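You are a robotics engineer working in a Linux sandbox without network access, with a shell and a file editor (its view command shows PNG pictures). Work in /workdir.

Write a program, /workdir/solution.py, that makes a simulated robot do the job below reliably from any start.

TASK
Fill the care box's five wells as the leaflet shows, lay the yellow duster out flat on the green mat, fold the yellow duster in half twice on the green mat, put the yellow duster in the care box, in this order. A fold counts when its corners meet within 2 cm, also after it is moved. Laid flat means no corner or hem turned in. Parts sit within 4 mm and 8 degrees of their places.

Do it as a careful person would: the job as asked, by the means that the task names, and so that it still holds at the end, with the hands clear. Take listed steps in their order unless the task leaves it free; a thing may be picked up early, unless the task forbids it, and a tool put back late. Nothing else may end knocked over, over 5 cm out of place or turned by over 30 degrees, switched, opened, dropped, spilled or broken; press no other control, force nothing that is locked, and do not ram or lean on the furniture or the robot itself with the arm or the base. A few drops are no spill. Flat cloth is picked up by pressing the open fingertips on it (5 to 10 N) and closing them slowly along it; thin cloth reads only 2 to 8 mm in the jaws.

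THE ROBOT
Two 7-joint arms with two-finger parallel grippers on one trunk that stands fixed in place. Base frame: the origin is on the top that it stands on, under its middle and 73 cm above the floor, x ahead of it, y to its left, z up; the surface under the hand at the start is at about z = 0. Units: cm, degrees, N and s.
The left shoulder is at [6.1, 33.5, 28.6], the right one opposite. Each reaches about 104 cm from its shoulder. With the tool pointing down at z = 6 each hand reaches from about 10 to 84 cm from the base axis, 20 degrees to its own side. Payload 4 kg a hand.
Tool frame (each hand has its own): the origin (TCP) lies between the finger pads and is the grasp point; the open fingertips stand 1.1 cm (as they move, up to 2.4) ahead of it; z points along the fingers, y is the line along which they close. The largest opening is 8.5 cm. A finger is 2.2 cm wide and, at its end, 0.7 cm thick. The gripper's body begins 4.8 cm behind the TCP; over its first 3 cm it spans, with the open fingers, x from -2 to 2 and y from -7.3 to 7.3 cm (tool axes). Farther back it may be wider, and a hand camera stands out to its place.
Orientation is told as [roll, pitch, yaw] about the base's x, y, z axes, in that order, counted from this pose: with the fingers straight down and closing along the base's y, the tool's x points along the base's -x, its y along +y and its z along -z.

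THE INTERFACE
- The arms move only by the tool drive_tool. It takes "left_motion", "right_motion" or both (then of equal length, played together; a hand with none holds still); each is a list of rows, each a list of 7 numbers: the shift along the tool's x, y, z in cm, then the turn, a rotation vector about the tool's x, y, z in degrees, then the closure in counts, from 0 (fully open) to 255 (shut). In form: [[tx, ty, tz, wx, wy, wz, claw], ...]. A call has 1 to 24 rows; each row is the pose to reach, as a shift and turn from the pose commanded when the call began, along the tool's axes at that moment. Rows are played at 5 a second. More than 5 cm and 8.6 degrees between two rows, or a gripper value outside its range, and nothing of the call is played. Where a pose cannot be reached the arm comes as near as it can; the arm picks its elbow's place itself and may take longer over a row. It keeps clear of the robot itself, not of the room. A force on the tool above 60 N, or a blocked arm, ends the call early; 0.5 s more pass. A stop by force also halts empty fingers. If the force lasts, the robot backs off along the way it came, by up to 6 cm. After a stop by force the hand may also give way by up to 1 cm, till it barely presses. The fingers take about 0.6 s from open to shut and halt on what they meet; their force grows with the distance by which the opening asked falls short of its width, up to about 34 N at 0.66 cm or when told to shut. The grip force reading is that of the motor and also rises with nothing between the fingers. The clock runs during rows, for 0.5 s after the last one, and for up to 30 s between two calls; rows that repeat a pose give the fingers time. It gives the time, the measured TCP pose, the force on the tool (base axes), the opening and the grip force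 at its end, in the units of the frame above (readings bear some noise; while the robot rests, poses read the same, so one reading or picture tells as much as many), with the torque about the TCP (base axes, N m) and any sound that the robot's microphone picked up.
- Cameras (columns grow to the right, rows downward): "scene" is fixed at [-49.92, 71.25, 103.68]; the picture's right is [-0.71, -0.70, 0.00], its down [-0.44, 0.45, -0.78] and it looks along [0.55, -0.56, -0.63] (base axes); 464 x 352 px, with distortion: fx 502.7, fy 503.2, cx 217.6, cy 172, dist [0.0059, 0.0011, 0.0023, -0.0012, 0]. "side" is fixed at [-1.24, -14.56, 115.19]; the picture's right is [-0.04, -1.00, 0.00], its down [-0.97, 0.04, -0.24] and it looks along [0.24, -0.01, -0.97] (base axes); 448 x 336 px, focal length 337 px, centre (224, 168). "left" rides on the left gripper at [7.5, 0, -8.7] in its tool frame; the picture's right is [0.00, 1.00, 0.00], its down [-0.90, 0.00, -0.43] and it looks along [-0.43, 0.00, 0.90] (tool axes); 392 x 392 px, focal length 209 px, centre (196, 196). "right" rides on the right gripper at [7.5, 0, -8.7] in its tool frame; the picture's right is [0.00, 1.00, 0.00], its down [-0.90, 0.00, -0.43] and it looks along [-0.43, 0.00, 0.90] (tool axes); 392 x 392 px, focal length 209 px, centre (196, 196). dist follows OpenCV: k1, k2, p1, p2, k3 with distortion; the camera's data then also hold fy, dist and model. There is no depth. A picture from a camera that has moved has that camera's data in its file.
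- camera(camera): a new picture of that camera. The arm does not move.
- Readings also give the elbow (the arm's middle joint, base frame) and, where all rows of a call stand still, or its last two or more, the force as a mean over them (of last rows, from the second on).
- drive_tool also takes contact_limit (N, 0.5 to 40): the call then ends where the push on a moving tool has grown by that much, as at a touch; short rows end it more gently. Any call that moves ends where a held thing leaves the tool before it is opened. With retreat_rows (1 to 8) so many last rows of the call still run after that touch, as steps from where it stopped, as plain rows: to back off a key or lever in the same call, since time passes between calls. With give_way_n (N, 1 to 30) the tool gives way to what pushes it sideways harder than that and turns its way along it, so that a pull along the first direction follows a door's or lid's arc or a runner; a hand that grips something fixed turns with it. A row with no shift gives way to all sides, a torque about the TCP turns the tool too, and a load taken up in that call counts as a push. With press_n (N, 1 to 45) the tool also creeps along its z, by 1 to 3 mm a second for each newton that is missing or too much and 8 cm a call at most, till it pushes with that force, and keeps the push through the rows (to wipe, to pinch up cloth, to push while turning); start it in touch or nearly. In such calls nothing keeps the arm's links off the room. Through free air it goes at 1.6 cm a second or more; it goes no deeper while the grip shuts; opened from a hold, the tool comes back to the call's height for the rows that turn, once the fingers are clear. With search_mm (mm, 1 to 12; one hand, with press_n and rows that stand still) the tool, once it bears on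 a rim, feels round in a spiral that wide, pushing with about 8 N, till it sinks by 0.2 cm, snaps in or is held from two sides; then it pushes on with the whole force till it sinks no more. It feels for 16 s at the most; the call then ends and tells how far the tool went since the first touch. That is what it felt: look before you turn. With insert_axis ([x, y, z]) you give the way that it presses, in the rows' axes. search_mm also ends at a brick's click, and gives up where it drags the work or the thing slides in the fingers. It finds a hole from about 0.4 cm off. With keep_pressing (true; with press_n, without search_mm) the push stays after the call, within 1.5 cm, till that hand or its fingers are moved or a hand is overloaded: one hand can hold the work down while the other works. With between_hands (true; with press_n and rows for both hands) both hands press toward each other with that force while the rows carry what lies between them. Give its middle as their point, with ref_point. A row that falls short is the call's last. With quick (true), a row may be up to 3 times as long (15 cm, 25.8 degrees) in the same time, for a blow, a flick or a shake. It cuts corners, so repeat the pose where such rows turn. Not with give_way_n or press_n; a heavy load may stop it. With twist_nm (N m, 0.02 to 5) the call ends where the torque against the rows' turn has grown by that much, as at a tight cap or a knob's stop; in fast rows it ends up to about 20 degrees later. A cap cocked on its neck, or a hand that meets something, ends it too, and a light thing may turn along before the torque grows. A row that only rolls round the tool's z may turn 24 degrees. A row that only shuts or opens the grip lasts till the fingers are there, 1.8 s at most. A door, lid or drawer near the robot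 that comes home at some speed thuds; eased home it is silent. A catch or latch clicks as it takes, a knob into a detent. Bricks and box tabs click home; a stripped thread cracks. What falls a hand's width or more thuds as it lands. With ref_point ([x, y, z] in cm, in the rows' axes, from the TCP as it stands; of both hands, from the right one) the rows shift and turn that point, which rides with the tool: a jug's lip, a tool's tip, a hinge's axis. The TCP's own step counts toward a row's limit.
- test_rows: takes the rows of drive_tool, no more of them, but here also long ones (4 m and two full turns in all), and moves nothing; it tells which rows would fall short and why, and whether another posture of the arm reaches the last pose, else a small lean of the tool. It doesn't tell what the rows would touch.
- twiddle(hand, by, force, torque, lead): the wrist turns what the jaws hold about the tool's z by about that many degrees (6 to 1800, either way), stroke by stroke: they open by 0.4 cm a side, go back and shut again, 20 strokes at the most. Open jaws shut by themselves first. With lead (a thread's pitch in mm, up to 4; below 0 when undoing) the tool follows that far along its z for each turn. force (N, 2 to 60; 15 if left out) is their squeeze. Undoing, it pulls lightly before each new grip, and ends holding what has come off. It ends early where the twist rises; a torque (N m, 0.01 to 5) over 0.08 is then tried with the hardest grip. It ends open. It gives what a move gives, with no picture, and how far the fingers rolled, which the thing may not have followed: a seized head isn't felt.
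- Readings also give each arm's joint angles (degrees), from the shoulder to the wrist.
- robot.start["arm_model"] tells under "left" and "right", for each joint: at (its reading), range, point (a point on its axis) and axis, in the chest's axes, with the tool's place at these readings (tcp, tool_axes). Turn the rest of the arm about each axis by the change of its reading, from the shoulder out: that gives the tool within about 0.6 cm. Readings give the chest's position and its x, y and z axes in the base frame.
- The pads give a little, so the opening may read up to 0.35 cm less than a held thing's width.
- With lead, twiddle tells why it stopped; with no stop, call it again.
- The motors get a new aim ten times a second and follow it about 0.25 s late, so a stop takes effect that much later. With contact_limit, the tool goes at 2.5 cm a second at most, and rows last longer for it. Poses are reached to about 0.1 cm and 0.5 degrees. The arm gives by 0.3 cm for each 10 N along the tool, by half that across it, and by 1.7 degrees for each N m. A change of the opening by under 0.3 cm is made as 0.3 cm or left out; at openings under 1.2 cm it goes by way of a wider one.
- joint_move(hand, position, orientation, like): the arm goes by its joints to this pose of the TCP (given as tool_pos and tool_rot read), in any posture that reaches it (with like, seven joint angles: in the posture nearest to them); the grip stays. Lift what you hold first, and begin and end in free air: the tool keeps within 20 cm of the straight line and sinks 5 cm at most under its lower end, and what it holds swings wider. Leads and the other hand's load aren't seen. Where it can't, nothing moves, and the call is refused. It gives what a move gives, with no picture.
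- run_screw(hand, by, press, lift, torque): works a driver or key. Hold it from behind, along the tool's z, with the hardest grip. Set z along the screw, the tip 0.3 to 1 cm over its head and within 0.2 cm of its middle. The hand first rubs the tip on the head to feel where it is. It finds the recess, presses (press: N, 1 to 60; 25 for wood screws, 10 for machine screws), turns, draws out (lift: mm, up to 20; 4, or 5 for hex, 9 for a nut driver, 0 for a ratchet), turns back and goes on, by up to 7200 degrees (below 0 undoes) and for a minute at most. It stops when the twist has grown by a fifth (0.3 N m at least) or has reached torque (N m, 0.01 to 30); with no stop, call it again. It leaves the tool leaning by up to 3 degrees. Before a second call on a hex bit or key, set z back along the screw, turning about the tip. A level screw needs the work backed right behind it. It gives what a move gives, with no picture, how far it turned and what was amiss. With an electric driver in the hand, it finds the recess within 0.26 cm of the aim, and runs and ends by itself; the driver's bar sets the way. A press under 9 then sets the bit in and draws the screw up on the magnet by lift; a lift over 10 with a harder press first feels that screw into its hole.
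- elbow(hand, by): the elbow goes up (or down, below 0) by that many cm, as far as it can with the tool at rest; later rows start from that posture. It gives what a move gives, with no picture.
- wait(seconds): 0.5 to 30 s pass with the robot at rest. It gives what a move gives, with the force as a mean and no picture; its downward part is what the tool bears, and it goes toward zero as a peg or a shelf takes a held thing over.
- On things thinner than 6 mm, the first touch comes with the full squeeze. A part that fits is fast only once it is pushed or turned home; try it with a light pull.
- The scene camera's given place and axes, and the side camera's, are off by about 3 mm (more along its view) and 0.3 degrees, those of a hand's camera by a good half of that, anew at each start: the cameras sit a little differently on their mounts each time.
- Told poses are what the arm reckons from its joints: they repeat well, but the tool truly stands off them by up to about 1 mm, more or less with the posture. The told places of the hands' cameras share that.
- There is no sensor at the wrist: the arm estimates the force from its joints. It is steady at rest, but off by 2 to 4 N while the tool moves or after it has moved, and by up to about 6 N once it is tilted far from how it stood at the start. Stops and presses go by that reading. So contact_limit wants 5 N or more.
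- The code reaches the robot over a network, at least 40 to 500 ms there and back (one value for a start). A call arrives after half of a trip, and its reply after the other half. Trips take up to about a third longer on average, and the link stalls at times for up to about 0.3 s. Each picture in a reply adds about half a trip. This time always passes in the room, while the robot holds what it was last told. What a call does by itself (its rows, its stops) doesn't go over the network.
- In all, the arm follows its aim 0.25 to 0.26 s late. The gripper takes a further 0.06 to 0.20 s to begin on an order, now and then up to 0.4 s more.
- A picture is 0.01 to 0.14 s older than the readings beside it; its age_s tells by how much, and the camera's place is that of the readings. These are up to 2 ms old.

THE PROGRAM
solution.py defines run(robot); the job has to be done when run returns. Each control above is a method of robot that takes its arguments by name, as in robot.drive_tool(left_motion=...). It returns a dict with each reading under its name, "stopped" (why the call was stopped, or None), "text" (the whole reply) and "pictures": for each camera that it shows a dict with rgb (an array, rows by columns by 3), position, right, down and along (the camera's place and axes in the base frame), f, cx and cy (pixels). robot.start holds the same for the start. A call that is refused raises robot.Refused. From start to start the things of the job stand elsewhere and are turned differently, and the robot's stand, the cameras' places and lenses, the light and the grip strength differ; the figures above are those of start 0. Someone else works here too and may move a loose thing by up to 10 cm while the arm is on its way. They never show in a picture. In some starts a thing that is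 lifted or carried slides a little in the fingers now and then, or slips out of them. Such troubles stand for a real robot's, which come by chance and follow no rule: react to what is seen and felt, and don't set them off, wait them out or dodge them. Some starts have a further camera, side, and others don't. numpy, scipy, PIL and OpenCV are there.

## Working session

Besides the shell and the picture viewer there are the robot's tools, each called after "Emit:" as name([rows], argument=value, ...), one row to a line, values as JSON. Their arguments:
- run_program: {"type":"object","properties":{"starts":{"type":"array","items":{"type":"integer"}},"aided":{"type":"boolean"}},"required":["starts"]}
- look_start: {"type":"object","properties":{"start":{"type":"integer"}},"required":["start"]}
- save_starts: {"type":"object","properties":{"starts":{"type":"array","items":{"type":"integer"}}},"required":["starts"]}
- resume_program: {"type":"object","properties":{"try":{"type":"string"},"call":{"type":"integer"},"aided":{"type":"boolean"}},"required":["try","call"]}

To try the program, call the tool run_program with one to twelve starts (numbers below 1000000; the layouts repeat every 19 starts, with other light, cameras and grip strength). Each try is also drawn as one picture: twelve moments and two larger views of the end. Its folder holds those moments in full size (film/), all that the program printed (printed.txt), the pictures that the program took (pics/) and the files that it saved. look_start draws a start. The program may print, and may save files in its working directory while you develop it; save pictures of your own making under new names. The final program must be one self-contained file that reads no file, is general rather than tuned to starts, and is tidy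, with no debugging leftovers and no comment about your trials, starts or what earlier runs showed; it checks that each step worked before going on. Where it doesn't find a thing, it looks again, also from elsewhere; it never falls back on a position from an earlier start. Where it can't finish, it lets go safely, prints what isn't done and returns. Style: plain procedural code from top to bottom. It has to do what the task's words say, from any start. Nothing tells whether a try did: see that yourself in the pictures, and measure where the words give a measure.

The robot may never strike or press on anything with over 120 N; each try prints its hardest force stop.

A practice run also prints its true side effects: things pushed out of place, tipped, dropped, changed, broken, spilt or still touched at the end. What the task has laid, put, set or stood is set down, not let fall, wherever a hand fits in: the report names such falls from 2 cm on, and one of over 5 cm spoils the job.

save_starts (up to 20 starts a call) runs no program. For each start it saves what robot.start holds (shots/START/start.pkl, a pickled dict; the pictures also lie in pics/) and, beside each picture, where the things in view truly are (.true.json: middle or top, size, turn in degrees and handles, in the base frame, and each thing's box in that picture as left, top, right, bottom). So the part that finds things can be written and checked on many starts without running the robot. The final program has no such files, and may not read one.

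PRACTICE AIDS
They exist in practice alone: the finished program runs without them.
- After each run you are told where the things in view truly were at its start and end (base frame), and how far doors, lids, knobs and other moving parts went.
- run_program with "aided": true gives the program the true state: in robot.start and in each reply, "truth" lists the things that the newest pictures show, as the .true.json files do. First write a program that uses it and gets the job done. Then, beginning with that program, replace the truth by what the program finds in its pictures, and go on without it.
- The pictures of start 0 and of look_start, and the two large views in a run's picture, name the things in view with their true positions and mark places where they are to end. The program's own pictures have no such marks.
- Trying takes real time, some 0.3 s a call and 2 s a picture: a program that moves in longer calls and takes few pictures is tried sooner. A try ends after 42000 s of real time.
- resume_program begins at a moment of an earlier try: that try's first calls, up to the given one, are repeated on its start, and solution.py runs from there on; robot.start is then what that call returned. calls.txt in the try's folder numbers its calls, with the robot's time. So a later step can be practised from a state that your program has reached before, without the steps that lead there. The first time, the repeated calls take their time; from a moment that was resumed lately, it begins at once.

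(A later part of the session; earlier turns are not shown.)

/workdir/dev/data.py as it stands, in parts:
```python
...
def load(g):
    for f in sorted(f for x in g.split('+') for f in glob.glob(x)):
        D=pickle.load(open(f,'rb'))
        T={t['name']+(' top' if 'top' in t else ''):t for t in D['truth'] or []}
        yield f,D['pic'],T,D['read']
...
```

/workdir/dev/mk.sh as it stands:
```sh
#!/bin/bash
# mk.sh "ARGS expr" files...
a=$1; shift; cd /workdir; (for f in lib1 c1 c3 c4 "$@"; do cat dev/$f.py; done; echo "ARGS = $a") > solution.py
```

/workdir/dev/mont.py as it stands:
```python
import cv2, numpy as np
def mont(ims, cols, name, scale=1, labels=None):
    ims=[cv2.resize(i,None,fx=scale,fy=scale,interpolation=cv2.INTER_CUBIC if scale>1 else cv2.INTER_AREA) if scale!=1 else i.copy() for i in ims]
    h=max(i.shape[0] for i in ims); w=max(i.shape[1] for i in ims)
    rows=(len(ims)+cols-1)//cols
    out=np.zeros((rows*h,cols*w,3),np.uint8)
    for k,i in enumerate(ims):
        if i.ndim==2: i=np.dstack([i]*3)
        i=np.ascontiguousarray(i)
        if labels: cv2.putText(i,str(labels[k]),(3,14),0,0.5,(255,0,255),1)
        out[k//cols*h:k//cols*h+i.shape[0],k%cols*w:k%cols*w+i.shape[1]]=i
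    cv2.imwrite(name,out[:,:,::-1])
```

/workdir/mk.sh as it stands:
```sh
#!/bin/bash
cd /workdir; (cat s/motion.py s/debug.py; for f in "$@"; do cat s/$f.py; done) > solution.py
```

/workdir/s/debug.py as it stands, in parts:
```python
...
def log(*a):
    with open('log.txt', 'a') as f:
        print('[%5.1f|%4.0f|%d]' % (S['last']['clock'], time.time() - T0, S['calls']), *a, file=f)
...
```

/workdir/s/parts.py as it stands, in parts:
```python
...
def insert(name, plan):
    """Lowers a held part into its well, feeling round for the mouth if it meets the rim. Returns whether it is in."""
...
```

```bash
cd /workdir; for n in 19 20 21 22 23; do echo "== $n"; awk '/RESULT fold1/{p=1} p{print} /RESULT fold2/{p=0; print "--"}' runs/032_start$n/log.txt | grep -v -E "ridge duster|laid duster|fold2 duster|area" | cut -c1-190 | sed 's/^\[[^]]*\] //' ; done
```

```text
== 19
RESULT fold1 [0.5, 5.1, 28.2, 28.4, 31.7, 31.9]
GRIPS [49.73  5.62  0.6 ] [38.11  5.39  0.9 ] cost 22 spin -1 (1, 0) (-179, -16)
TEST right hand would fall short: row 10, 12, 13, 14, 15 (row 10: the arm would meet the robot's body; short by 0.5 cm and 0.0 degrees; another posture of the arm reaches th
GRIPS [49.73  5.62  0.9 ] [38.11  5.39  1.05] cost 50 spin -1 (1, -16) (1, 24)
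LAG right [37.91  5.83  5.22] [-0.27 -0.42 -0.59]
pinched [0.18, 0.44] [0.18, 0.22] gap 3.0 F 18
LAG right [37.76  5.83  5.21] [-0.29 -0.46 -0.41]
pinched [0.22] [0.22] gap 3.0 F 23
LAG right [37.84  5.68  5.2 ] [-0.32 -0.31 -0.67]
pinched [0.48] [0.22] gap 3.0 F 28
hang duster [[44.5, 17.1, 0.3], [37.1, 19.5, 3.8], [36.5, 18.0, 3.3], [53.6, 19.2, 0.3]] 18.8 0.12
LOOK AGAIN [44.11 -1.39  0.7 ] True True
RESULT fold2 [2.1, 8.4, 10.0, 10.9, 16.6, 17.3]
--
RESULT fold1 [0.6, 0.9, 31.2, 31.3, 31.8, 31.9]
GRIPS [50.02  5.67  0.6 ] [38.54  5.45  0.9 ] cost 22 spin -1 (1, 0) (-179, -16)
TEST right hand would fall short: row 12, 13, 14, 15 (row 12: the arm would meet the robot's body; short by 4.9 cm and 3.0 degrees; another posture of the arm reaches the la
GRIPS [50.02  5.67  0.9 ] [38.54  5.45  1.05] cost 52 spin -1 (1, -16) (1, 24)
pinched [0.48, 0.22] [0.48, 0.22] gap 3.0 F 18
LAG right [38.32  5.6   5.15] [-0.43 -0.18 -0.54]
pinched [0.44] [0.22] gap 3.0 F 23
LAG right [38.4   5.59  5.19] [-0.42 -0.14 -0.61]
pinched [0.22] [0.22] gap 3.0 F 28
hang duster [[41.4, 18.8, 0.3], [42.2, 18.9, 0.3], [36.2, 18.4, 3.3], [36.3, 21.3, 3.6]] 18.7 0.09
RESULT fold2 [1.0, 1.2, 6.6, 7.5, 7.5, 8.4]
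--
RESULT fold1 [0.9, 1.8, 29.8, 29.9, 31.4, 31.5]
GRIPS [49.41  6.17  0.6 ] [38.45  5.69  0.9 ] cost 25 spin -3 (3, 0) (-177, -16)
TEST right hand would fall short: row 12, 13, 14, 15 (row 12: the arm would meet the robot's body; short by 3.1 cm and 2.0 degrees; another posture of the arm reaches the la
GRIPS [49.41  6.17  0.9 ] [38.45  5.69  1.05] cost 56 spin -3 (3, -16) (3, 24)
LAG right [38.17  5.9   5.23] [-0.27 -0.28 -0.46]
pinched [0.41, 0.52] [0.41, 0.18] gap 3.0 F 18
LAG right [38.43  6.14  5.1 ] [-0.42 -0.49 -0.75]
pinched [0.37] [0.22] gap 3.0 F 23
LAG right [38.26  6.29  5.11] [-0.27 -0.54 -0.72]
pinched [0.37] [0.3] gap 3.0 F 28
hang duster [[37.2, 22.3, 3.6], [43.0, 20.9, 0.3], [41.5, 20.3, 0.3], [36.9, 16.2, 6.7]] 18.8 0.1
RESULT fold2 [0.6, 6.0, 6.4, 7.0, 11.9, 12.4]
--
RESULT fold1 [0.8, 1.5, 30.5, 31.2, 31.6, 32.3]
GRIPS [49.81  5.57  0.6 ] [38.45  5.96  0.9 ] cost 22 spin 2 (-2, 0) (178, -16)
pinched [0.37, 0.18] [0.22, 0.18] gap 3.0 F 18
LAG right [38.27  6.37  5.19] [-0.25 -0.39 -0.44]
pinched [0.3] [0.3] gap 3.0 F 23
hang duster [[37.9, 19.2, 2.9], [43.6, 20.1, 0.8], [45.2, 22.7, 0.3], [37.8, 21.0, 3.6]] 19.2 0.09
RESULT fold2 [0.6, 1.5, 7.3, 7.8, 8.3, 8.8]
--
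== 20
RESULT fold1 [0.4, 0.7, 31.4, 31.5, 31.7, 31.8]
GRIPS [49.91 10.16  0.6 ] [38.66 10.52  0.9 ] cost 22 spin 2 (-2, 0) (178, -16)
LAG left [50.25 10.02  4.97] [-0.36  0.24 -0.48]
LAG right [38.72 10.68  5.2 ] [-0.4  -0.14 -0.6 ]
pinched [0.44, 0.48] [0.4, 0.48] gap 3.0 F 18
hang duster [[37.3, 26.0, 2.5], [36.5, 27.0, 3.2], [36.9, 24.0, 2.7], [38.2, 24.6, 2.6]] 18.4 0.07
RESULT fold2 [0.2, 1.3, 1.4, 1.5, 1.7, 2.0]
--
== 21
RESULT fold1 [0.9, 1.7, 30.5, 30.8, 31.4, 31.7]
GRIPS [49.65 20.49  0.75] [38.48 20.55  0.75] cost 23 spin 0 (0, -8) (180, -8)
LAG right [38.55 21.12  5.11] [-0.29 -0.46 -0.77]
pinched [0.49, 0.36] [0.43, 0.23] gap 3.0 F 18
LAG right [38.55 21.23  5.11] [-0.18 -0.71 -1.14]
pinched [0.2] [0.2] gap 3.0 F 23
LAG right [38.48 21.34  5.11] [-0.2  -0.71 -1.25]
pinched [0.23] [0.23] gap 3.0 F 28
hang duster [[36.3, 37.1, 3.8], [37.5, 34.3, 3.2], [42.6, 30.5, 0.3], [43.7, 34.0, 0.3]] 18.5 0.11
RESULT fold2 [1.6, 1.6, 8.8, 9.0, 9.5, 9.7]
--
RESULT fold1 [0.2, 0.6, 31.4, 31.6, 31.7, 31.9]
GRIPS [49.72 20.33  0.6 ] [38.3  20.52  0.9 ] cost 21 spin 1 (-1, 0) (179, -16)
LAG left [50.21 20.47  5.  ] [-0.46 -0.16 -0.45]
LAG right [38.39 20.8   5.2 ] [-0.39 -0.28 -0.74]
pinched [0.52, 0.59] [0.2, 0.59] gap 3.0 F 18
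hang duster [[36.8, 33.8, 2.5], [37.2, 35.3, 2.6], [37.3, 36.1, 3.5], [38.6, 34.5, 3.0]] 19.0 0.1
RESULT fold2 [0.3, 0.3, 0.4, 2.1, 2.2, 2.2]
--
RESULT fold1 [0.4, 1.3, 30.6, 30.9, 31.6, 31.9]
GRIPS [49.75 20.4   0.75] [38.65 20.41  0.75] cost 23 spin 0 (0, -8) (180, -8)
LAG left [50.25 20.31  5.05] [-0.24  0.07 -0.63]
LAG right [38.82 20.75  5.17] [-0.32 -0.28 -0.99]
pinched [0.49, 0.4] [0.49, 0.2] gap 3.0 F 18
LAG right [38.69 20.98  5.1 ] [-0.23 -0.56 -0.97]
pinched [0.32] [0.2] gap 3.0 F 23
LAG right [38.83 21.24  5.11] [-0.29 -0.75 -1.38]
pinched [0.2] [0.2] gap 3.0 F 28
hang duster [[36.8, 37.1, 3.6], [42.4, 36.2, 0.3], [41.4, 34.5, 0.3], [37.9, 35.4, 3.3]] 18.7 0.09
RESULT fold2 [0.9, 1.0, 5.2, 5.6, 6.0, 6.4]
--
RESULT fold1 [1.0, 3.1, 30.2, 31.1, 31.7, 32.6]
GRIPS [49.83 20.51  0.6 ] [38.74 19.98  0.9 ] cost 23 spin -3 (3, 0) (-177, -16)
TEST right hand would fall short: row 9, 10, 11, 12, 13, 14, 15 (row 9: joint 7 at its end (1 is at the shoulder); short by 0.1 cm and 3.0 degrees; another posture of the a
GRIPS [49.83 20.51  0.9 ] [38.74 19.98  1.05] cost 53 spin -3 (3, -16) (3, 24)
LAG left [50.38 20.49  5.14] [-0.24  0.01 -0.68]
LAG right [38.77 20.3   5.18] [-0.32 -0.31 -0.87]
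pinched [0.49, 0.56] [0.49, 0.16] gap 3.0 F 18
LAG right [38.54 20.38  5.14] [-0.3  -0.45 -0.87]
pinched [0.36] [0.2] gap 3.0 F 23
LAG right [38.88 20.99  5.09] [-0.33 -0.96 -1.33]
pinched [0.2] [0.2] gap 3.0 F 28
hang duster [[36.5, 35.8, 4.6], [45.8, 35.1, 0.3], [44.9, 31.9, 0.3], [37.1, 32.6, 5.3]] 19.1 0.11
RESULT fold2 [0.3, 4.4, 10.0, 10.2, 12.6, 12.9]
--
== 22
RESULT fold1 [2.6, 3.9, 29.0, 31.4, 31.7, 34.0]
GRIPS [48.54 20.39  0.75] [37.17 20.72  0.75] cost 21 spin 2 (-2, -8) (178, -8)
LAG right [37.34 21.19  5.15] [-0.24 -0.35 -0.88]
pinched [0.26, 0.64] [0.26, 0.26] gap 3.0 F 18
LAG right [37.15 21.3   5.1 ] [-0.19 -0.58 -1.09]
pinched [0.35] [0.32] gap 3.0 F 23
hang duster [[46.4, 33.5, 0.3], [54.3, 28.4, 0.4], [41.9, 35.9, 1.6], [36.6, 38.6, 6.1]] 18.8 0.15
LOOK AGAIN [43.91 13.53  0.7 ] True True
RESULT fold2 [4.7, 10.6, 13.0, 15.7, 17.6, 19.2]
--
RESULT fold1 [0.6, 0.6, 30.9, 31.2, 31.2, 31.5]
GRIPS [49.39 20.43  0.75] [38.07 20.53  0.75] cost 22 spin 0 (0, -8) (180, -8)
LAG right [38.16 21.07  5.14] [-0.23 -0.48 -0.81]
pinched [0.48, 0.48] [0.29, 0.45] gap 3.0 F 18
hang duster [[36.2, 37.9, 3.7], [36.8, 33.3, 3.4], [37.8, 33.9, 3.0], [37.1, 35.8, 2.5]] 18.7 0.07
RESULT fold2 [1.0, 1.2, 1.2, 1.7, 1.9, 2.0]
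--
== 23
RESULT fold1 [2.1, 4.0, 29.2, 31.2, 31.3, 33.3]
GRIPS [49.26 30.4   0.6 ] [37.5  30.28  0.75] cost 34 spin -1 (1, 0) (-179, -8)
TEST right hand would fall short: row 9, 10, 11, 12, 13, 14, 15, 16, 17, 18, 19 (row 9: joint 7 at its end (1 is at the shoulder); short by 0.3 cm and 25.0 degrees; another 
GRIPS [49.26 30.4   0.75] [37.5  30.28  0.9 ] cost 58 spin -1 (1, -8) (1, 16)
LAG right [37.67 30.98  5.13] [-0.28 -0.64 -1.23]
pinched [0.2, 0.2] [0.2, 0.15] gap 3.0 F 18
LAG right [37.59 30.79  5.06] [-0.31 -0.53 -1.36]
pinched [0.85] [0.85] gap 3.0 F 23
hang duster [[38.4, 44.1, 1.2], [48.3, 39.7, 0.4], [45.6, 45.3, 0.9], [35.6, 44.6, 4.3]] 18.8 0.11
SHORT [50.76 35.08 14.47] [36.71 33.87 13.94] stopped in row 5 (right hand): the held thing left the tool; the commanded pose is now the measured one
LOOK AGAIN [43.77 23.65  0.7 ] True True
RESULT fold2 [4.8, 6.6, 10.3, 13.6, 14.0, 18.3]
--
RESULT fold1 [0.9, 1.3, 30.6, 31.3, 31.5, 32.2]
GRIPS [49.84 30.52  0.6 ] [38.36 30.59  0.75] cost 33 spin 0 (0, 0) (180, -8)
LAG right [38.6  30.87  5.14] [-0.26 -0.3  -1.23]
pinched [0.45, 0.4] [0.45, 0.25] gap 3.0 F 18
LAG right [38.38 31.24  5.14] [-0.15 -0.59 -1.39]
pinched [0.25] [0.25] gap 3.0 F 23
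LAG right [38.54 31.2   5.12] [-0.26 -0.57 -1.5 ]
pinched [0.25] [0.25] gap 3.0 F 28
hang duster [[37.5, 44.5, 2.8], [36.1, 47.5, 4.2], [41.5, 45.2, 0.3], [42.2, 44.1, 0.3]] 19.0 0.08
RESULT fold2 [0.9, 2.7, 6.3, 6.8, 7.6, 8.0]
--
RESULT fold1 [0.9, 1.5, 30.9, 31.2, 31.8, 32.2]
GRIPS [49.41 30.24  0.6 ] [38.14 29.95  0.75] cost 32 spin -1 (1, 0) (-179, -8)
TEST right hand would fall short: row 9, 10, 11, 12, 13, 14, 15, 16, 17, 18, 19 (row 9: joint 7 at its end (1 is at the shoulder); short by 0.4 cm and 23.0 degrees; another
GRIPS [49.41 30.24  0.6 ] [38.14 29.95  1.05] cost 59 spin -1 (1, 0) (1, 24)
LAG right [38.11 30.54  5.23] [-0.26 -0.55 -1.08]
pinched [0.47, 0.4] [0.25, 0.2] gap 3.0 F 18
LAG right [38.4  30.67  5.23] [-0.33 -0.66 -1.66]
pinched [0.55] [0.25] gap 3.0 F 23
LAG right [38.31 31.09  5.23] [-0.22 -1.11 -1.86]
pinched [0.68] [0.28] gap 3.0 F 28
hang duster [[36.1, 46.4, 3.6], [38.5, 45.2, 2.1], [38.1, 44.3, 2.0], [37.2, 43.9, 3.2]] 19.1 0.08
RESULT fold2 [0.4, 1.2, 2.3, 2.4, 2.6, 2.8]
--
RESULT fold1 [0.9, 1.7, 30.3, 31.0, 31.5, 32.2]
GRIPS [49.3  30.41  0.6 ] [38.03 30.47  0.75] cost 32 spin 0 (0, 0) (180, -8)
LAG right [38.27 30.72  5.15] [-0.38 -0.21 -1.05]
pinched [0.4, 0.95] [0.25, 0.35] gap 3.0 F 18
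hang duster [[37.0, 43.6, 2.7], [37.5, 43.8, 2.6], [36.7, 44.9, 2.2], [37.0, 47.6, 4.4]] 18.9 0.1
RESULT fold2 [1.1, 1.5, 1.7, 1.9, 2.1, 2.5]
--
```

```bash
cd /workdir; cat s/x4.py; cat mk4.sh; ls runs | tr '\n' ' ' | cut -c1-3000; for r in 027 028 029 030 031; do echo $r; cat runs/${r}_*/log.txt | cut -c1-170 | tail -14; done
```

```text
def setup(robot, mat):
    begin(robot)
    S.update(mat=(at(mat, 0), 0.0), box=(at(mat, 0) + [1.5, -37, 0], 0.0), parts={}, trail=0, run=23, verbose=1)


def fold_x(outline, gap, force, near_in=2.0, far_in=2.3, more=0.2, run=23, pics=True, rows=6):
    far_left, near_left, near_right, far_right = corners(outline)
    far, near = (far_left + far_right) / 2, (near_left + near_right) / 2
    inward = unit(near - far)
    left, right = at(far + far_in * inward, 0.55), at(near - near_in * inward, 0.55)
    closing = heading(left - right) - 90
    places = lay_way(on_mat(4.6, -16), -90, 14.2, run)
    spots = {'left': (left, closing, 5), 'right': (right, closing, 5)}
    plan = first_reached((plan for margin in (6, 9) for plan in lay_plans(spots, places, wrap(-90 - closing), more, margin)), gap)
    pinch(HANDS, gap, force)
    du('ridge'); log([reading(h, 'finger_gap') for h in HANDS], [reading(h, 'wrist_force')[0] for h in HANDS])
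    if pics: picture('right', 'ridge_r'); picture('left', 'ridge_l')
    swing(plan['grips'], plan['lift'], step=3.2, hold=1)
    du('hang'); log([reading(h, 'finger_gap') for h in HANDS], [reading(h, 'wrist_force')[0] for h in HANDS])
    if pics: picture('right', 'hang_r'); picture('left', 'hang_l')
    lay(plan['grips'], plan['lay'])
    du('laid'); log([reading(h, 'finger_gap') for h in HANDS], [reading(h, 'wrist_force')[0] for h in HANDS])
    if pics: picture('right', 'laid_r')
    release(HANDS, 5)
    du('free')
    shape = look_at_duster(on_mat(4.6, -10, 0.7), 28, 'right', tag='fold2'); pairs('fold2')
    return shape


def fold_y(outline, bite, spare, force, lean=10, offset=1.1, more=0.2, run=23, pics=True):
    far_left, near_left, near_right, far_right = corners(outline)
    far, near = (far_left + far_right) / 2, (near_left + near_right) / 2
    out = unit(far - near); gap = bite + spare
    yaw = heading(out) + 90
    outs = {'left': out, 'right': -out}
    pins = {h: e + offset * way(yaw) - bite * outs[h] for h, e in (('left', far), ('right', near))}
    poses = {}
    for h in HANDS:
        p, R = leaning(h, at(pins[h] + gap / 2 * outs[h], 0.4), yaw, lean * outs[h])
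        poses[h] = p + (gap / 2 + 0.7) * abs(R[2, 1]) * UP, R
        log(h, R[2])
    middle = (pins['left'] + pins['right']) / 2
    places = lay_way(on_mat(4.6, -16), -90, 14.2, run)
    spin = -heading(out)
    plan = dict(cost=0, poses=poses, grips={h: (pins[h] - middle, yaw) for h in HANDS}, lift=lift_keys(middle, places[0], spin, more),
                lay=[(at(place, max(place[2], 1.5)), spin, more) for place in places[1:]])
    if not reach_down(plan, gap): return
    if pics: picture('left', 'down_l')
    pinch(HANDS, gap, force, {h: -outs[h] for h in HANDS})
    du('ridge'); log([reading(h, 'finger_gap') for h in HANDS], [reading(h, 'wrist_force')[0] for h in HANDS])
    if pics: picture('right', 'ridge_r'); picture('left', 'ridge_l')
    swing(plan['grips'], plan['lift'], step=3.2, hold=1)
    du('hang'); log([reading(h, 'finger_gap') for h in HANDS], [reading(h, 'wrist_force')[0] for h in HANDS])
    if pics: picture('left', 'hang_l')
    lay(plan['grips'], plan['lay'])
    du('laid'); log([reading(h, 'finger_gap') for h in HANDS], [reading(h, 'wrist_force')[0] for h in HANDS])
    if pics: picture('right', 'laid_r'); picture('left', 'laid_l')
    play({h: [(S['aim'][h][0] + g / 2 * outs[h] + z * UP, S['aim'][h][1], claw(g))
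              for g, z in ((1.5, 0), (3, 0), (3.5, 0), (3.5, 0), (3.5, 1), (3.5, 3), (3.5, 6), (3.5, 10))] for h in HANDS})
    du('free')
    shape = look_at_duster(on_mat(4.6, -10, 0.7), 28, 'right', tag='fold2'); pairs('fold2')
    return shape


def run(robot):
    setup(robot, [39.4, 33.5])
    shape = trace(picture('left', 'start'), on_mat(4.6, -3)); du('start')
    ARGS[0](shape['outline'], *ARGS[1:])
    print(''.join(l.split(']', 1)[1] for l in open('log.txt') if 'LAG' not in l and 'free' not in l and 'area' not in l).replace('duster', '').replace(', ', ' '))
#!/bin/bash
cd /workdir; ./mk.sh vision places models parts cloth ${2:-x4}; echo "ARGS = $1" >> solution.py
002_start0 003_start0 004_start0 004_start1 004_start5 005_start0 005_start1 005_start13 005_start2 005_start5 005_start9 006_start0 006_start1 006_start11 006_start13 006_start17 006_start2 006_start3 006_start4 006_start5 006_start6 006_start7 006_start9 007_start7 008_start7 009_start7 010_start7 011_start7 012_start0 012_start1 012_start11 012_start13 012_start17 012_start2 012_start3 012_start4 012_start5 012_start6 012_start8 012_start9 013_start3 014_start3 015_start3 016_start3 017_start3 018_start3 019_start3 020_start0 020_start1 020_start10 020_start11 020_start13 020_start15 020_start17 020_start18 020_start3 020_start6 020_start7 020_start9 021_start0 021_start1 021_start10 021_start11 021_start12 021_start13 021_start14 021_start15 021_start16 021_start17 021_start2 021_start6 022_start0 022_start1 022_start10 022_start11 022_start13 022_start14 022_start15 022_start17 022_start2 022_start4 022_start6 022_start8 023_start0 023_start1 023_start11 023_start12 023_start13 023_start2 023_start3 023_start4 023_start5 023_start6 023_start7 023_start9 024_start0 024_start1 024_start11 024_start12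 024_start13 024_start2 024_start3 024_start4 024_start5 024_start6 024_start7 024_start9 025_start0 025_start1 025_start10 025_start13 025_start14 025_start17 025_start2 025_start4 025_start5 025_start6 025_start8 025_start9 026_start0 026_start1 026_start13 026_start17 026_start2 026_start3 026_start4 026_start5 026_start6 026_start7 026_start8 026_start9 027_start10 028_start10 029_start10 030_start10 031_start10 032_start19 032_start20 032_start21 032_start22 032_start23 032_start24 032_start25 032_start26 032_start28 032_start30 032_start32 032_start36 
027
[212.5|1266|7] pinched [0.6, 0.72] [0.43, 0.68] gap 4.6 F 18
[212.5|1266|7] ridge duster [[38.8, 44.6, 0.3], [38.6, 44.8, 0.4], [35.6, 17.2, 1.0], [36.4, 16.8, 0.3]] 3.5 0.44
[212.5|1266|7]  left [49.65, 30.53, 4.5] F [-1.5, -0.9, -2.0] gap 0.43 gf 13.3 q [  6  38   4 108  -4  34   2]
[212.5|1266|7]  right [37.95, 30.69, 4.14] F [1.4, -0.3, 1.7] gap 0.68 gf 11.2 q [ 57  73 -38  37  46  76  98]
[216.1|1310|10] hang duster [[40.4, 41.3, 2.4], [40.1, 41.5, 3.1], [37.2, 38.9, 2.7], [37.4, 41.1, 2.3]] 18.8 0.1
[216.1|1310|10]  left [50.38, 40.52, 19.25] F [-5.9, -4.6, -1.2] gap 0.4 gf 21.7 q [-4 39  7 75 -1 85 11]
[216.1|1310|10]  right [37.59, 39.21, 18.89] F [4.0, -0.9, 1.4] gap 0.65 gf 10.2 q [ 50  54 -39  69  64  35  70]
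[219.3|1362|13] laid duster [[39.3, 32.0, 0.4], [38.5, 32.0, 0.6], [36.1, 30.1, 0.3], [37.0, 31.7, 0.3]] 3.1 0.25
[219.3|1362|13]  left [50.59, 17.57, 3.7] F [-5.2, 1.6, -0.3] gap 0.4 gf 21.3 q [ 17  53   3  79  -8  67 -11]
[219.3|1362|13]  right [37.51, 17.59, 3.87] F [5.4, 1.0, 4.4] gap 0.65 gf 9.8 q [ 50  55 -31  84  58  53  73]
[224.0|1405|15] free duster [[39.2, 32.1, 0.4], [38.3, 32.0, 0.6], [36.0, 30.1, 0.3], [36.8, 31.7, 0.3]] 2.5 0.26
[233.3|1425|20] fold2 duster [[39.2, 32.1, 0.4], [38.3, 32.0, 0.6], [36.0, 30.1, 0.3], [36.8, 31.7, 0.3]] 2.5 0.26
[233.3|1425|20] area 263 sides, cuts [15.3 17.9 16.2 16. ] [0.7 1.2 0.2 0.4]
[233.3|1425|20] RESULT fold2 [0.9, 1.6, 1.8, 2.4, 3.0, 3.8]
028
[203.8|  94|7] ridge duster [[36.9, 46.1, 0.3], [36.4, 46.1, 0.3], [35.3, 16.3, 0.6], [36.3, 15.3, 0.3]] 3.8 0.46
[203.8|  94|7]  left [49.81, 31.4, 4.57] F [0.4, 0.2, -3.1] gap 0.2 gf 21.3 q [ 12  44  17  97 -15  51 -78]
[203.8|  94|7]  right [38.21, 31.77, 4.8] F [-0.6, -1.6, 0.6] gap 0.2 gf 8.6 q [ 61  70 -24  38  34  71   9]
[207.4| 139|10] hang duster [[53.1, 44.8, 0.3], [37.0, 40.6, 6.9], [37.6, 36.8, 3.4], [50.2, 33.8, 0.3]] 19.5 0.2
[207.4| 139|10]  left [50.41, 40.51, 18.92] F [0.4, -1.7, -1.9] gap 0.2 gf 21.3 q [  4  40  21  76  -8  84 -72]
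[207.4| 139|10]  right [37.66, 39.07, 19.1] F [0.4, -1.6, 2.2] gap 0.2 gf 8.4 q [ 53  51 -31  70  55  30 -15]
[210.9| 177|12] laid duster [[49.7, 36.8, 0.3], [37.5, 29.3, 0.3], [36.4, 25.1, 0.3], [49.4, 25.1, 0.3]] 3.6 0.33
[210.9| 177|12]  left [50.51, 17.66, 3.74] F [-0.6, -2.3, -1.0] gap 0.2 gf 21.7 q [ 24  53  16  80 -18  68 -93]
[210.9| 177|12]  right [37.57, 17.57, 3.78] F [0.3, 0.2, 1.6] gap 0.2 gf 8.5 q [ 54  54 -24  84  52  50 -13]
[214.5| 200|15] free duster [[49.6, 36.9, 0.3], [37.5, 29.3, 0.3], [36.5, 25.0, 0.3], [49.7, 25.1, 0.3]] 3.9 0.35
[220.7| 213|20] LOOK AGAIN [44.  23.5  0.7] True True
[226.9| 226|25] fold2 duster [[49.6, 36.9, 0.3], [37.5, 29.3, 0.3], [36.5, 25.0, 0.3], [49.7, 25.1, 0.3]] 3.9 0.35
[226.9| 226|25] area 337 sides, cuts [28.7 27.2 10.6 17. ] [9.1 0.1 0.7 2.1]
[226.9| 226|25] RESULT fold2 [4.4, 11.8, 12.9, 13.2, 14.3, 17.7]
029
[209.5| 113|6] [[0.0, 0.7, 178.7], [0.4, -8.3, -1.4]] [[49.96, 30.37, 2.84], [38.2, 30.92, 2.94]]
[211.4| 135|7] LAG left [49.96 30.37  5.04] [-0.38  0.06 -0.54]
[211.4| 135|7] LAG right [38.2  30.92  5.14] [-0.34 -0.19 -0.88]
[211.4| 135|7] pinched [0.32, 0.76] [0.29, 0.72] gap 3.0 F 18
[211.4| 135|7] ridge duster [[37.4, 44.8, 0.3], [37.0, 45.0, 0.3], [36.3, 16.5, 1.0], [36.9, 16.4, 0.3]] 3.5 0.46
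[211.4| 135|7] [0.29, 0.72] [-1.4, -0.7]
[215.0| 173|10] hang duster [[37.5, 39.8, 2.3], [37.2, 40.7, 2.9], [38.1, 37.6, 2.8], [37.7, 39.6, 2.0]] 18.7 0.1
[215.0| 173|10] [0.29, 0.65] [-3.7, 1.3]
[218.0| 214|13] laid duster [[37.3, 32.0, 0.4], [36.9, 31.9, 0.3], [36.8, 29.0, 0.3], [37.6, 32.1, 0.3]] 3.0 0.24
[218.0| 214|13] [0.32, 0.65] [-1.3, 1.0]
[221.6| 237|15] free duster [[37.4, 32.2, 0.4], [37.0, 32.3, 0.7], [36.8, 29.3, 0.3], [37.6, 32.4, 0.3]] 2.8 0.26
[231.0| 258|20] fold2 duster [[37.4, 32.2, 0.4], [37.0, 32.3, 0.7], [36.8, 29.3, 0.3], [37.6, 32.4, 0.3]] 2.8 0.26
[231.0| 258|20] area 258 sides, cuts [16.3 15.6 16.  16.5] [0.2 0.3 0.5 0.7]
[231.0| 258|20] RESULT fold2 [0.3, 0.5, 0.7, 3.0, 3.0, 3.2]
030
[191.7|   1|1] start duster [[36.8, 46.1, 0.3], [36.3, 46.5, 0.3], [35.9, 14.9, 1.0], [36.5, 14.8, 0.3]] 1.8 0.51
[196.6|   9|2] shut duster [[36.8, 46.1, 0.3], [36.3, 46.5, 0.3], [35.9, 14.9, 1.0], [36.5, 14.8, 0.3]] 1.8 0.51
[196.6|   9|2] [[0.4, 7.6, 179.9], [0.0, -0.5, -179.7]] [[38.93, 30.6, 20.3], [24.11, -2.68, 20.34]]
[198.5|  13|3] pinched [0.0, 0.0] [0.0, 0.0] gap 3.0 F 18
[198.5|  13|3] ridge duster [[36.8, 46.1, 0.3], [36.3, 46.5, 0.3], [35.9, 14.9, 1.0], [36.5, 14.8, 0.3]] 1.8 0.51
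[198.5|  13|3] [0.0, 0.0] [-2.0, -0.2]
031
[210.0| 147|6] [[0.0, 0.6, 178.6], [0.3, -8.2, -1.4]] [[49.99, 30.48, 2.85], [38.25, 30.92, 2.95]]
[211.9| 173|7] LAG left [49.99 30.48  5.05] [-0.34 -0.03 -0.56]
[211.9| 173|7] LAG right [38.25 30.92  5.15] [-0.38 -0.21 -0.9 ]
[211.9| 173|7] pinched [0.43, 0.76] [0.4, 0.72] gap 3.0 F 18
[211.9| 173|7] ridge duster [[37.3, 44.8, 0.3], [36.8, 45.0, 0.3], [36.3, 16.5, 1.0], [36.9, 16.4, 0.3]] 3.6 0.47
[211.9| 173|7] [0.4, 0.72] [-1.3, 1.3]
[215.1| 211|8] hang duster [[37.7, 45.1, 2.3], [36.5, 46.5, 3.1], [37.9, 43.0, 2.7], [37.9, 45.0, 2.1]] 18.9 0.08
[215.1| 211|8] [0.4, 0.65] [-2.7, 2.1]
[218.0| 252|9] laid duster [[37.8, 32.1, 0.4], [37.0, 31.7, 0.3], [37.5, 30.9, 0.3], [38.2, 32.0, 0.3]] 3.1 0.24
[218.0| 252|9] [0.43, 0.65] [-2.2, 2.4]
[221.5| 274|10] free duster [[37.9, 32.3, 0.4], [37.2, 32.0, 0.4], [37.5, 31.1, 0.3], [38.4, 32.2, 0.3]] 3.1 0.26
[230.9| 298|15] fold2 duster [[37.9, 32.3, 0.4], [37.2, 32.0, 0.4], [37.5, 31.1, 0.3], [38.4, 32.2, 0.3]] 3.1 0.26
[230.9| 298|15] area 259 sides, cuts [16.1 15.6 16.2 16.7] [0.  0.7 0.5 0.5]
[230.9| 298|15] RESULT fold2 [0.5, 0.8, 1.0, 1.2, 1.3, 1.4]
```

```bash
cd /workdir; for n in 24 25 26 30; do echo "== $n"; awk '/RESULT fold1/{p=1} p{print} /RESULT fold2/{p=0; print "--"}' runs/032_start$n/log.txt | grep -v -E "ridge duster|laid duster|fold2 duster|area|LAG|hang" | cut -c1-150 | sed 's/^\[[^]]*\] //' ; done; echo; grep -h "pinched" runs/032_start*/log.txt | grep -E "F 7$" | grep -E "gap (3.0|4.6)" | sed 's/^\[[^]]*\] //' | tr '\n' ';'
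```

```text
== 24
RESULT fold1 [0.9, 1.4, 30.3, 31.1, 31.2, 32.0]
GRIPS [49.81 30.6   0.6 ] [38.46 30.62  0.75] cost 30 spin 0 (0, 0) (180, -8)
pinched [0.35, 0.4] [0.25, 0.2] gap 3.0 F 18
pinched [0.35] [0.25] gap 3.0 F 23
pinched [0.35] [0.25] gap 3.0 F 28
TEST right hand would fall short: row 9, 10 (row 9: joint 7 at its end (1 is at the shoulder); short by 0.3 cm and 86.0 degrees; ano
TEST right hand would fall short: row 9, 10 (row 9: joint 7 at its end (1 is at the shoulder); short by 1.1 cm and 85.0 degrees; ano
TEST right hand would fall short: row 9, 10 (row 9: joint 7 at its end (1 is at the shoulder); short by 1.3 cm and 88.0 degrees; ano
TEST right hand would fall short: row 4, 5, 6, 7, 9, 10 (row 4: the arm would meet the other arm; short by 2.6 cm and 12.0 degrees; 
TEST right hand would fall short: row 5, 6, 9, 10 (row 5: joint 4 at its end (1 is at the shoulder); short by 0.4 cm and 3.0 degrees
RESULT fold2 [1.2, 1.3, 9.6, 9.6, 10.3, 10.4]
--
RESULT fold1 [1.2, 1.7, 30.6, 30.9, 31.4, 31.7]
GRIPS [49.84 30.5   0.6 ] [38.39 30.64  0.9 ] cost 38 spin 1 (-1, 0) (179, -16)
pinched [0.53, 0.28] [0.53, 0.28] gap 3.0 F 18
pinched [0.4] [0.4] gap 3.0 F 23
TEST right hand would fall short: row 9, 10 (row 9: joint 7 at its end (1 is at the shoulder); short by 0.3 cm and 86.0 degrees; an
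TEST right hand would fall short: row 9, 10 (row 9: joint 7 at its end (1 is at the shoulder); short by 1.2 cm and 85.0 degrees; an
TEST right hand would fall short: row 9, 10 (row 9: joint 7 at its end (1 is at the shoulder); short by 1.3 cm and 88.0 degrees; an
TEST right hand would fall short: row 4, 5, 6, 7, 9, 10 (row 4: the arm would meet the other arm; short by 2.8 cm and 12.0 degrees;
TEST right hand would fall short: row 6, 9, 10 (row 6: joint 4 at its end (1 is at the shoulder); short by 1.3 cm and 16.0 degrees;
RESULT fold2 [0.8, 1.4, 1.5, 1.7, 1.7, 1.8]
--
== 25
RESULT fold1 [0.4, 0.4, 31.3, 31.3, 31.3, 31.3]
GRIPS [49.71 10.43  0.6 ] [38.18 10.5   0.9 ] cost 21 spin 0 (0, 0) (180, -16)
pinched [0.4, 0.28] [0.35, 0.28] gap 3.0 F 18
pinched [0.25] [0.25] gap 3.0 F 23
pinched [0.25] [0.25] gap 3.0 F 28
TEST right hand would fall short: row 9, 10 (row 9: joint 6, 7 at its end (1 is at the shoulder); short by 0.2 cm and 71.0 degrees; a
TEST right hand would fall short: row 9, 10 (row 9: joint 6, 7 at its end (1 is at the shoulder); short by 1.1 cm and 68.0 degrees; a
TEST right hand would fall short: row 9, 10 (row 9: joint 6, 7 at its end (1 is at the shoulder); short by 1.0 cm and 73.0 degrees; a
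TEST right hand would fall short: row 9, 10 (row 9: joint 6, 7 at its end (1 is at the shoulder); short by 1.9 cm and 67.0 degrees; a
TEST right hand would fall short: row 9, 10 (row 9: joint 6, 7 at its end (1 is at the shoulder); short by 2.0 cm and 75.0 degrees; a
LOOK AGAIN [44.17  3.58  0.7 ] True True
RESULT fold2 [0.7, 8.3, 9.8, 9.8, 12.7, 13.1]
--
RESULT fold1 [0.6, 0.9, 31.2, 31.4, 31.4, 31.6]
GRIPS [49.71 10.33  0.6 ] [38.29 10.71  0.9 ] cost 21 spin 2 (-2, 0) (178, -16)
pinched [0.4, 0.35] [0.4, 0.33] gap 3.0 F 18
TEST right hand would fall short: row 9, 10 (row 9: joint 6, 7 at its end (1 is at the shoulder); short by 0.2 cm and 72.0 degrees; a
TEST right hand would fall short: row 9, 10 (row 9: joint 6, 7 at its end (1 is at the shoulder); short by 1.1 cm and 69.0 degrees; a
TEST right hand would fall short: row 9, 10 (row 9: joint 6, 7 at its end (1 is at the shoulder); short by 1.0 cm and 73.0 degrees; a
TEST right hand would fall short: row 9, 10 (row 9: joint 6, 7 at its end (1 is at the shoulder); short by 2.0 cm and 67.0 degrees; a
TEST right hand would fall short: row 9, 10 (row 9: joint 6, 7 at its end (1 is at the shoulder); short by 2.1 cm and 75.0 degrees; a
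RESULT fold2 [0.7, 1.0, 2.4, 2.6, 2.9, 3.0]
--
== 26
RESULT fold1 [0.5, 0.5, 31.3, 31.7, 31.7, 32.1]
GRIPS [49.76 10.22  0.6 ] [38.26 10.1   0.9 ] cost 21 spin -1 (1, 0) (-179, -16)
TEST right hand would fall short: row 10, 11, 12, 13, 14, 15 (row 10: the arm would meet the robot's body; short by 6.9 cm and 0.0 de
GRIPS [49.76 10.22  0.9 ] [38.26 10.1   1.05] cost 51 spin -1 (1, -16) (1, 24)
pinched [0.44, 0.65] [0.44, 0.32] gap 3.0 F 18
RESULT fold2 [0.4, 0.7, 0.9, 1.5, 1.7, 1.8]
--
== 30
RESULT fold1 [0.3, 0.4, 31.7, 31.8, 31.9, 32.0]
GRIPS [48.12 25.29  0.75] [36.81 25.3   0.75] cost 26 spin 0 (0, -8) (180, -8)
pinched [0.16, 0.45] [0.16, 0.26] gap 3.0 F 18
pinched [0.26] [0.26] gap 3.0 F 23
pinched [0.26] [0.26] gap 3.0 F 28
LOOK AGAIN [39.19 18.45  0.7 ] True True
RESULT fold2 [0.7, 2.9, 22.2, 22.4, 24.2, 24.4]
--
RESULT fold1 [0.4, 0.6, 31.0, 31.3, 31.3, 31.6]
GRIPS [48.12 25.46  0.75] [36.78 25.31  0.75] cost 26 spin -1 (1, -8) (-179, -8)
TEST right hand would fall short: row 9, 10, 11, 12, 13, 14, 15, 16, 18, 19 (row 9: joint 7 at its end (1 is at the shoulder); short 
GRIPS [48.12 25.46  0.6 ] [36.78 25.31  1.05] cost 59 spin -1 (1, 0) (1, 24)
pinched [0.26, 0.19] [0.19, 0.19] gap 3.0 F 18
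pinched [0.51] [0.26] gap 3.0 F 23
pinched [0.29] [0.29] gap 3.0 F 28
RESULT fold2 [0.7, 1.0, 1.6, 2.0, 2.0, 2.6]
--

pinched [0.22, 0.22] [0.22, 0.22] gap 4.6 F 7;pinched [0.22, 0.22] [0.22, 0.22] gap 4.6 F 7;pinched [0.22, 0.22] [0.22, 0.22] gap 4.6 F 7;pinched [0.22, 0.22] [0.22, 0.22] gap 4.6 F 7;pinched [0.29, 0.29] [0.29, 0.29] gap 3.0 F 7;pinched [0.23, 0.23] [0.23, 0.23] gap 4.6 F 7;pinched [0.23, 0.23] [0.23, 0.23] gap 4.6 F 7;pinched [0.2, 0.2] [0.2, 0.2] gap 4.6 F 7;pinched [0.23, 0.23] [0.2, 0.23] gap 4.6 F 7;pinched [0.29, 0.32] [0.29, 0.29] gap 3.0 F 7;pinched [0.26, 0.26] [0.26, 0.26] gap 3.0 F 7;pinched [0.68, 0.25] [0.25, 0.25] gap 4.6 F 7;pinched [0.25, 0.6] [0.25, 0.25] gap 4.6 F 7;pinched [0.6, 0.25] [0.25, 0.25] gap 4.6 F 7;pinched [0.68, 0.25] [0.25, 0.25] gap 4.6 F 7;pinched [0.25, 0.25] [0.25, 0.25] gap 4.6 F 7;pinched [0.25, 0.25] [0.25, 0.25] gap 4.6 F 7;pinched [0.28, 0.28] [0.28, 0.28] gap 4.6 F 7;pinched [0.25, 0.25] [0.25, 0.25] gap 4.6 F 7;pinched [0.25, 0.29] [0.25, 0.29] gap 3.0 F 7;pinched [0.26, 0.26] [0.26, 0.26] gap 4.6 F 7;pinched [0.26, 0.26] [0.26, 0.26] gap 4.6 F 7;
```

```bash
cd /workdir; cat > dev/t19.py <<'E'
import re,sys,glob,numpy as np
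np.set_printoptions(precision=1,suppress=True,linewidth=220)
for d in sorted(glob.glob(sys.argv[1])):
    L=open(d+'/log.txt').read().split('\n'); blk=[]; on=False
    for i,l in enumerate(L):
        m=re.search(r'\] (\w+) duster (\[\[.*\]\]) ([\d.]+) ([\d.]+)',l)
        if m:
            if m[1]=='fold1': blk=[]
            blk.append((m[1],np.array(eval(m[2])),m[3]))
        if 'RESULT stow' in l:
            print(d)
            for t,C,z in blk:
                print('  %-6s'%t,'x',C[:,0],'y',C[:,1],'z',C[:,2],z)
E
python dev/t19.py 'runs/032_*'; cat dev/t16.py
```

```text
runs/032_start19
  fold1  x [36.4 36.7 37.8 36.8] y [-10.2  -9.5  22.1  21. ] z [0.7 0.6 0.4 0.3] 1.8
  ridge  x [36.  36.4 39.1 37.8] y [-7.8 -7.3 21.3 19.6] z [0.5 0.5 0.5 0.3] 3.9
  hang   x [37.9 43.6 45.2 37.8] y [19.2 20.1 22.7 21. ] z [2.9 0.8 0.3 3.6] 19.2
  laid   x [37.9 45.  45.8 38.3] y [ 6.5  9.6 10.2  6.8] z [0.8 0.3 1.3 0.6] 4.4
  fold2  x [37.9 45.  45.8 38.3] y [ 6.6  9.8 10.4  7. ] z [0.7 0.3 1.4 0.5] 4.8
  stow   x [35.8 42.5 43.  36.8] y [-22.9 -17.3 -17.1 -22.5] z [1.4 1.  2.1 1.1] 4.3
runs/032_start20
  fold1  x [36.9 36.5 36.6 37.2] y [26.5 26.6 -5.2 -4.9] z [0.3 0.4 0.6 0.4] 1.7
  ridge  x [37.4 37.  36.8 37.4] y [24.7 24.8 -3.6 -3.4] z [0.3 0.5 0.6 0.4] 3.7
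  hang   x [37.3 36.5 36.9 38.2] y [26.  27.  24.  24.6] z [2.5 3.2 2.7 2.6] 18.4
  laid   x [37.3 37.1 37.2 38.8] y [12.1 12.2 10.8 12. ] z [0.4 0.6 0.3 0.3] 2.8
  fold2  x [37.3 37.1 37.2 38.8] y [12.1 12.2 10.8 12. ] z [0.4 0.5 0.3 0.3] 2.6
  stow   x [37.7 36.  37.1 39. ] y [-13.9 -16.8 -15.2 -14.1] z [1.4 1.1 0.9 1. ] 4.0
runs/032_start21
  fold1  x [37.  36.8 36.7 36.5] y [ 4.7 36.6 36.4  5. ] z [0.3 0.3 0.4 0.3] 1.6
  ridge  x [36.8 37.  37.  36.5] y [ 6.5 34.8 34.6  6.8] z [0.3 0.3 0.5 0.3] 3.5
  hang   x [36.8 37.2 37.3 38.6] y [33.8 35.3 36.1 34.5] z [2.5 2.6 3.5 3. ] 19.0
  laid   x [37.7 37.9 37.8 39.3] y [21.8 22.  21.7 20.2] z [0.3 0.4 0.6 0.3] 3.4
  fold2  x [37.2 37.4 37.3 38.9] y [21.7 21.9 21.6 20.3] z [0.3 0.4 0.6 0.3] 3.4
  stow   x [35.8 36.1 36.  37. ] y [-5.8 -5.7 -7.  -7.1] z [1.  1.1 1.4 0.9] 3.9
runs/032_start22
  fold1  x [36.2 36.3 36.8 36.6] y [36.1  4.9  5.2 36.4] z [0.9 0.4 0.3 0.5] 1.5
  ridge  x [36.4 36.5 36.9 36.8] y [34.3  6.7  7.  34.7] z [0.9 0.5 0.3 0.5] 3.8
  hang   x [36.2 36.8 37.8 37.1] y [37.9 33.3 33.9 35.8] z [3.7 3.4 3.  2.5] 18.7
  laid   x [36.7 37.4 38.1 37.6] y [21.5 20.1 21.2 22.1] z [1.3 0.3 0.4 0.7] 3.0
  fold2  x [36.8 37.4 38.1 37.7] y [21.6 20.2 21.2 22.1] z [1.4 0.3 0.4 0.7] 3.2
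  stow   x [36.7 37.2 37.7 37.2] y [-6.9 -7.1 -6.8 -6.4] z [2.  0.9 1.1 1.4] 3.7
runs/032_start23
  fold1  x [36.  36.4 37.9 36.7] y [46.  45.7 13.9 14.8] z [1.  0.3 0.3 0.3] 2.8
  ridge  x [36.  37.7 37.1 36.5] y [43.5 44.6 16.4 17.6] z [0.9 0.3 0.3 0.3] 3.7
  hang   x [36.1 38.5 38.1 37.2] y [46.4 45.2 44.3 43.9] z [3.6 2.1 2.  3.2] 19.1
  laid   x [36.  38.1 37.9 36.5] y [31.6 33.  32.7 30.6] z [1.1 0.6 0.6 0.6] 3.2
  fold2  x [35.7 37.8 37.6 36.4] y [31.1 32.6 32.3 30.2] z [1.1 0.6 0.6 0.6] 3.2
  stow   x [34.1 38.3 37.6 36.7] y [0.3 4.4 4.4 2.7] z [1.2 1.6 1.4 1.6] 3.7
runs/032_start23
  fold1  x [36.  36.6 36.5 36.9] y [14.6 15.3 46.8 45.6] z [0.4 0.3 0.5 1.7] 1.8
  ridge  x [35.9 36.6 35.7 36.4] y [16.4 16.8 44.1 42.9] z [0.3 0.3 0.5 1.7] 3.7
  hang   x [37.  37.5 36.7 37. ] y [43.6 43.8 44.9 47.6] z [2.7 2.6 2.2 4.4] 18.9
  laid   x [35.8 37.3 35.9 36.5] y [30.6 31.6 31.6 30. ] z [0.6 0.3 0.8 2.1] 3.3
  fold2  x [35.6 37.1 35.7 36.3] y [30.4 31.5 31.5 29.9] z [0.6 0.3 0.9 2.1] 3.2
  stow   x [35.3 36.5 35.  35.7] y [ 2.3  2.9  2.6 -0.3] z [1.  1.  1.6 2.6] 3.6
runs/032_start24
  fold1  x [37.1 37.5 37.1 37.1] y [15.1 46.  46.8 15.4] z [1.5 1.7 0.3 0.3] 1.7
  ridge  x [37.3 38.2 37.3 37.4] y [16.8 44.3 44.8 16.8] z [1.4 1.6 0.3 0.3] 3.9
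  hang   x [38.6 37.  36.9 37.6] y [42.8 47.1 44.5 43.8] z [3.2 4.2 2.9 2.7] 18.8
  laid   x [37.2 37.1 36.5 37.3] y [30.  30.8 31.7 31.4] z [0.3 1.8 0.3 0.4] 3.0
  fold2  x [37.5 37.6 36.9 37.7] y [30.8 31.8 32.5 32.3] z [0.3 1.7 0.3 0.4] 2.2
  stow   x [37.2 37.7 37.3 37.7] y [3.8 2.7 5.2 5.2] z [0.9 2.4 0.9 0.9] 3.5
runs/032_start25
  fold1  x [36.2 37.  37.2 36.6] y [-4.9 -4.7 26.7 26.5] z [0.9 0.6 0.3 0.3] 1.7
  ridge  x [36.3 37.  37.3 36.7] y [-3.3 -3.3 24.9 24.7] z [0.8 0.6 0.3 0.3] 3.8
  hang   x [37.9 39.6 38.7 36.7] y [23.4 24.4 25.1 27. ] z [3.2 1.7 2.  3.5] 19.1
  laid   x [37.8 40.1 39.6 37.6] y [11.2 13.2 13.4 11.9] z [0.3 0.3 0.5 0.5] 3.3
  fold2  x [37.8 40.1 39.6 37.7] y [11.8 13.7 14.1 12.7] z [0.3 0.3 0.5 0.6] 3.1
  stow   x [35.  36.9 36.  34.5] y [-16.9 -16.2 -16.5 -18.9] z [0.9 1.  1.1 1. ] 3.8
runs/032_start26
  fold1  x [36.5 36.2 36.4 36.7] y [26.1 25.7 -6.  -5.6] z [0.6 0.6 0.8 0.6] 1.5
  ridge  x [36.4 36.3 36.3 36.7] y [24.5 23.8 -4.1 -3.7] z [0.6 0.6 0.7 0.5] 4.1
  hang   x [35.5 35.5 36.6 36.6] y [25.  26.8 22.8 23.7] z [3.4 4.2 3.  2.8] 18.6
  laid   x [36.3 36.6 36.2 37.1] y [11.6 11.5 10.1 11.7] z [0.6 0.8 0.3 0.3] 2.7
  fold2  x [36.5 36.8 36.4 37.3] y [12.2 12.  10.6 12.2] z [0.7 0.8 0.3 0.3] 2.3
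  stow   x [35.2 35.5 35.8 36. ] y [-17.8 -18.2 -17.7 -17.6] z [1.5 1.6 0.9 1.1] 4.1
runs/032_start30
  fold1  x [34.7 35.1 35.4 35.2] y [41.2 10.2  9.9 41.5] z [1.  0.3 0.4 0.8] 1.8
  ridge  x [35.  34.6 34.7 36.2] y [38.6 12.9 12.3 39.1] z [0.4 0.3 0.3 0.6] 3.6
  hang   x [30.6 32.8 31.8 32.4] y [42.1 39.7 39.3 42. ] z [4.8 3.4 2.7 3.6] 18.7
  laid   x [31.8 32.4 32.8 33.3] y [26.4 24.4 26.4 26.9] z [0.3 0.3 0.3 0.6] 4.6
  fold2  x [31.7 32.3 32.7 33.1] y [26.2 24.3 26.3 26.8] z [0.3 0.3 0.3 0.6] 3.5
  stow   x [30.3 31.2 31.5 31.8] y [-3.6 -3.7 -2.1 -3.3] z [1.  1.  0.9 1.4] 3.6
import sys,glob,pickle,cv2; sys.path.insert(0,'dev')
from mont import mont
fs=[f for d in sys.argv[1].split('+') for f in sorted(glob.glob('runs/'+d+'*/p[0-9]*.pkl')) if any(t in f.split('/')[-1] for t in sys.argv[2].split(','))]
mont([pickle.load(open(f,'rb'))['pic']['rgb'].copy() for f in fs],int(sys.argv[3]),'v/a.png',float(sys.argv[4]),labels=[f[5:8]+' '+f.split('/')[-1][:-4] for f in fs])
```

```bash
cd /workdir; python - <<'E'
import sys,glob,pickle,cv2,numpy as np; sys.path.insert(0,'dev')
from mont import mont
ims=[];labs=[]
for n in (20,26,25,22):
    for tag in ('fold1','fold2','stow'):
        f=sorted(glob.glob('runs/032_start%d/p[0-9]*_%s.pkl'%(n,tag)),key=lambda s:int(s.split('/')[-1][1:].split('_')[0]))[-1]
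        im=pickle.load(open(f,'rb'))['pic']['rgb']
        m=(im[...,0].astype(int)-im[...,2]>70)&(im[...,1].astype(int)-im[...,2]>60)
        ys,xs=np.nonzero(cv2.erode(m.astype(np.uint8),np.ones((7,7)))); cx,cy=int(np.median(xs)),int(np.median(ys))
        h=110 if tag=='fold1' else 85
        c=cv2.getRectSubPix(im,(2*h,2*h),(cx,cy)); ims.append(cv2.resize(c,(400,400),interpolation=cv2.INTER_CUBIC)); labs.append('%d %s'%(n,tag))
mont(ims,3,'v/a.png',1,labels=labs)
E
```

```text
(no output)
```

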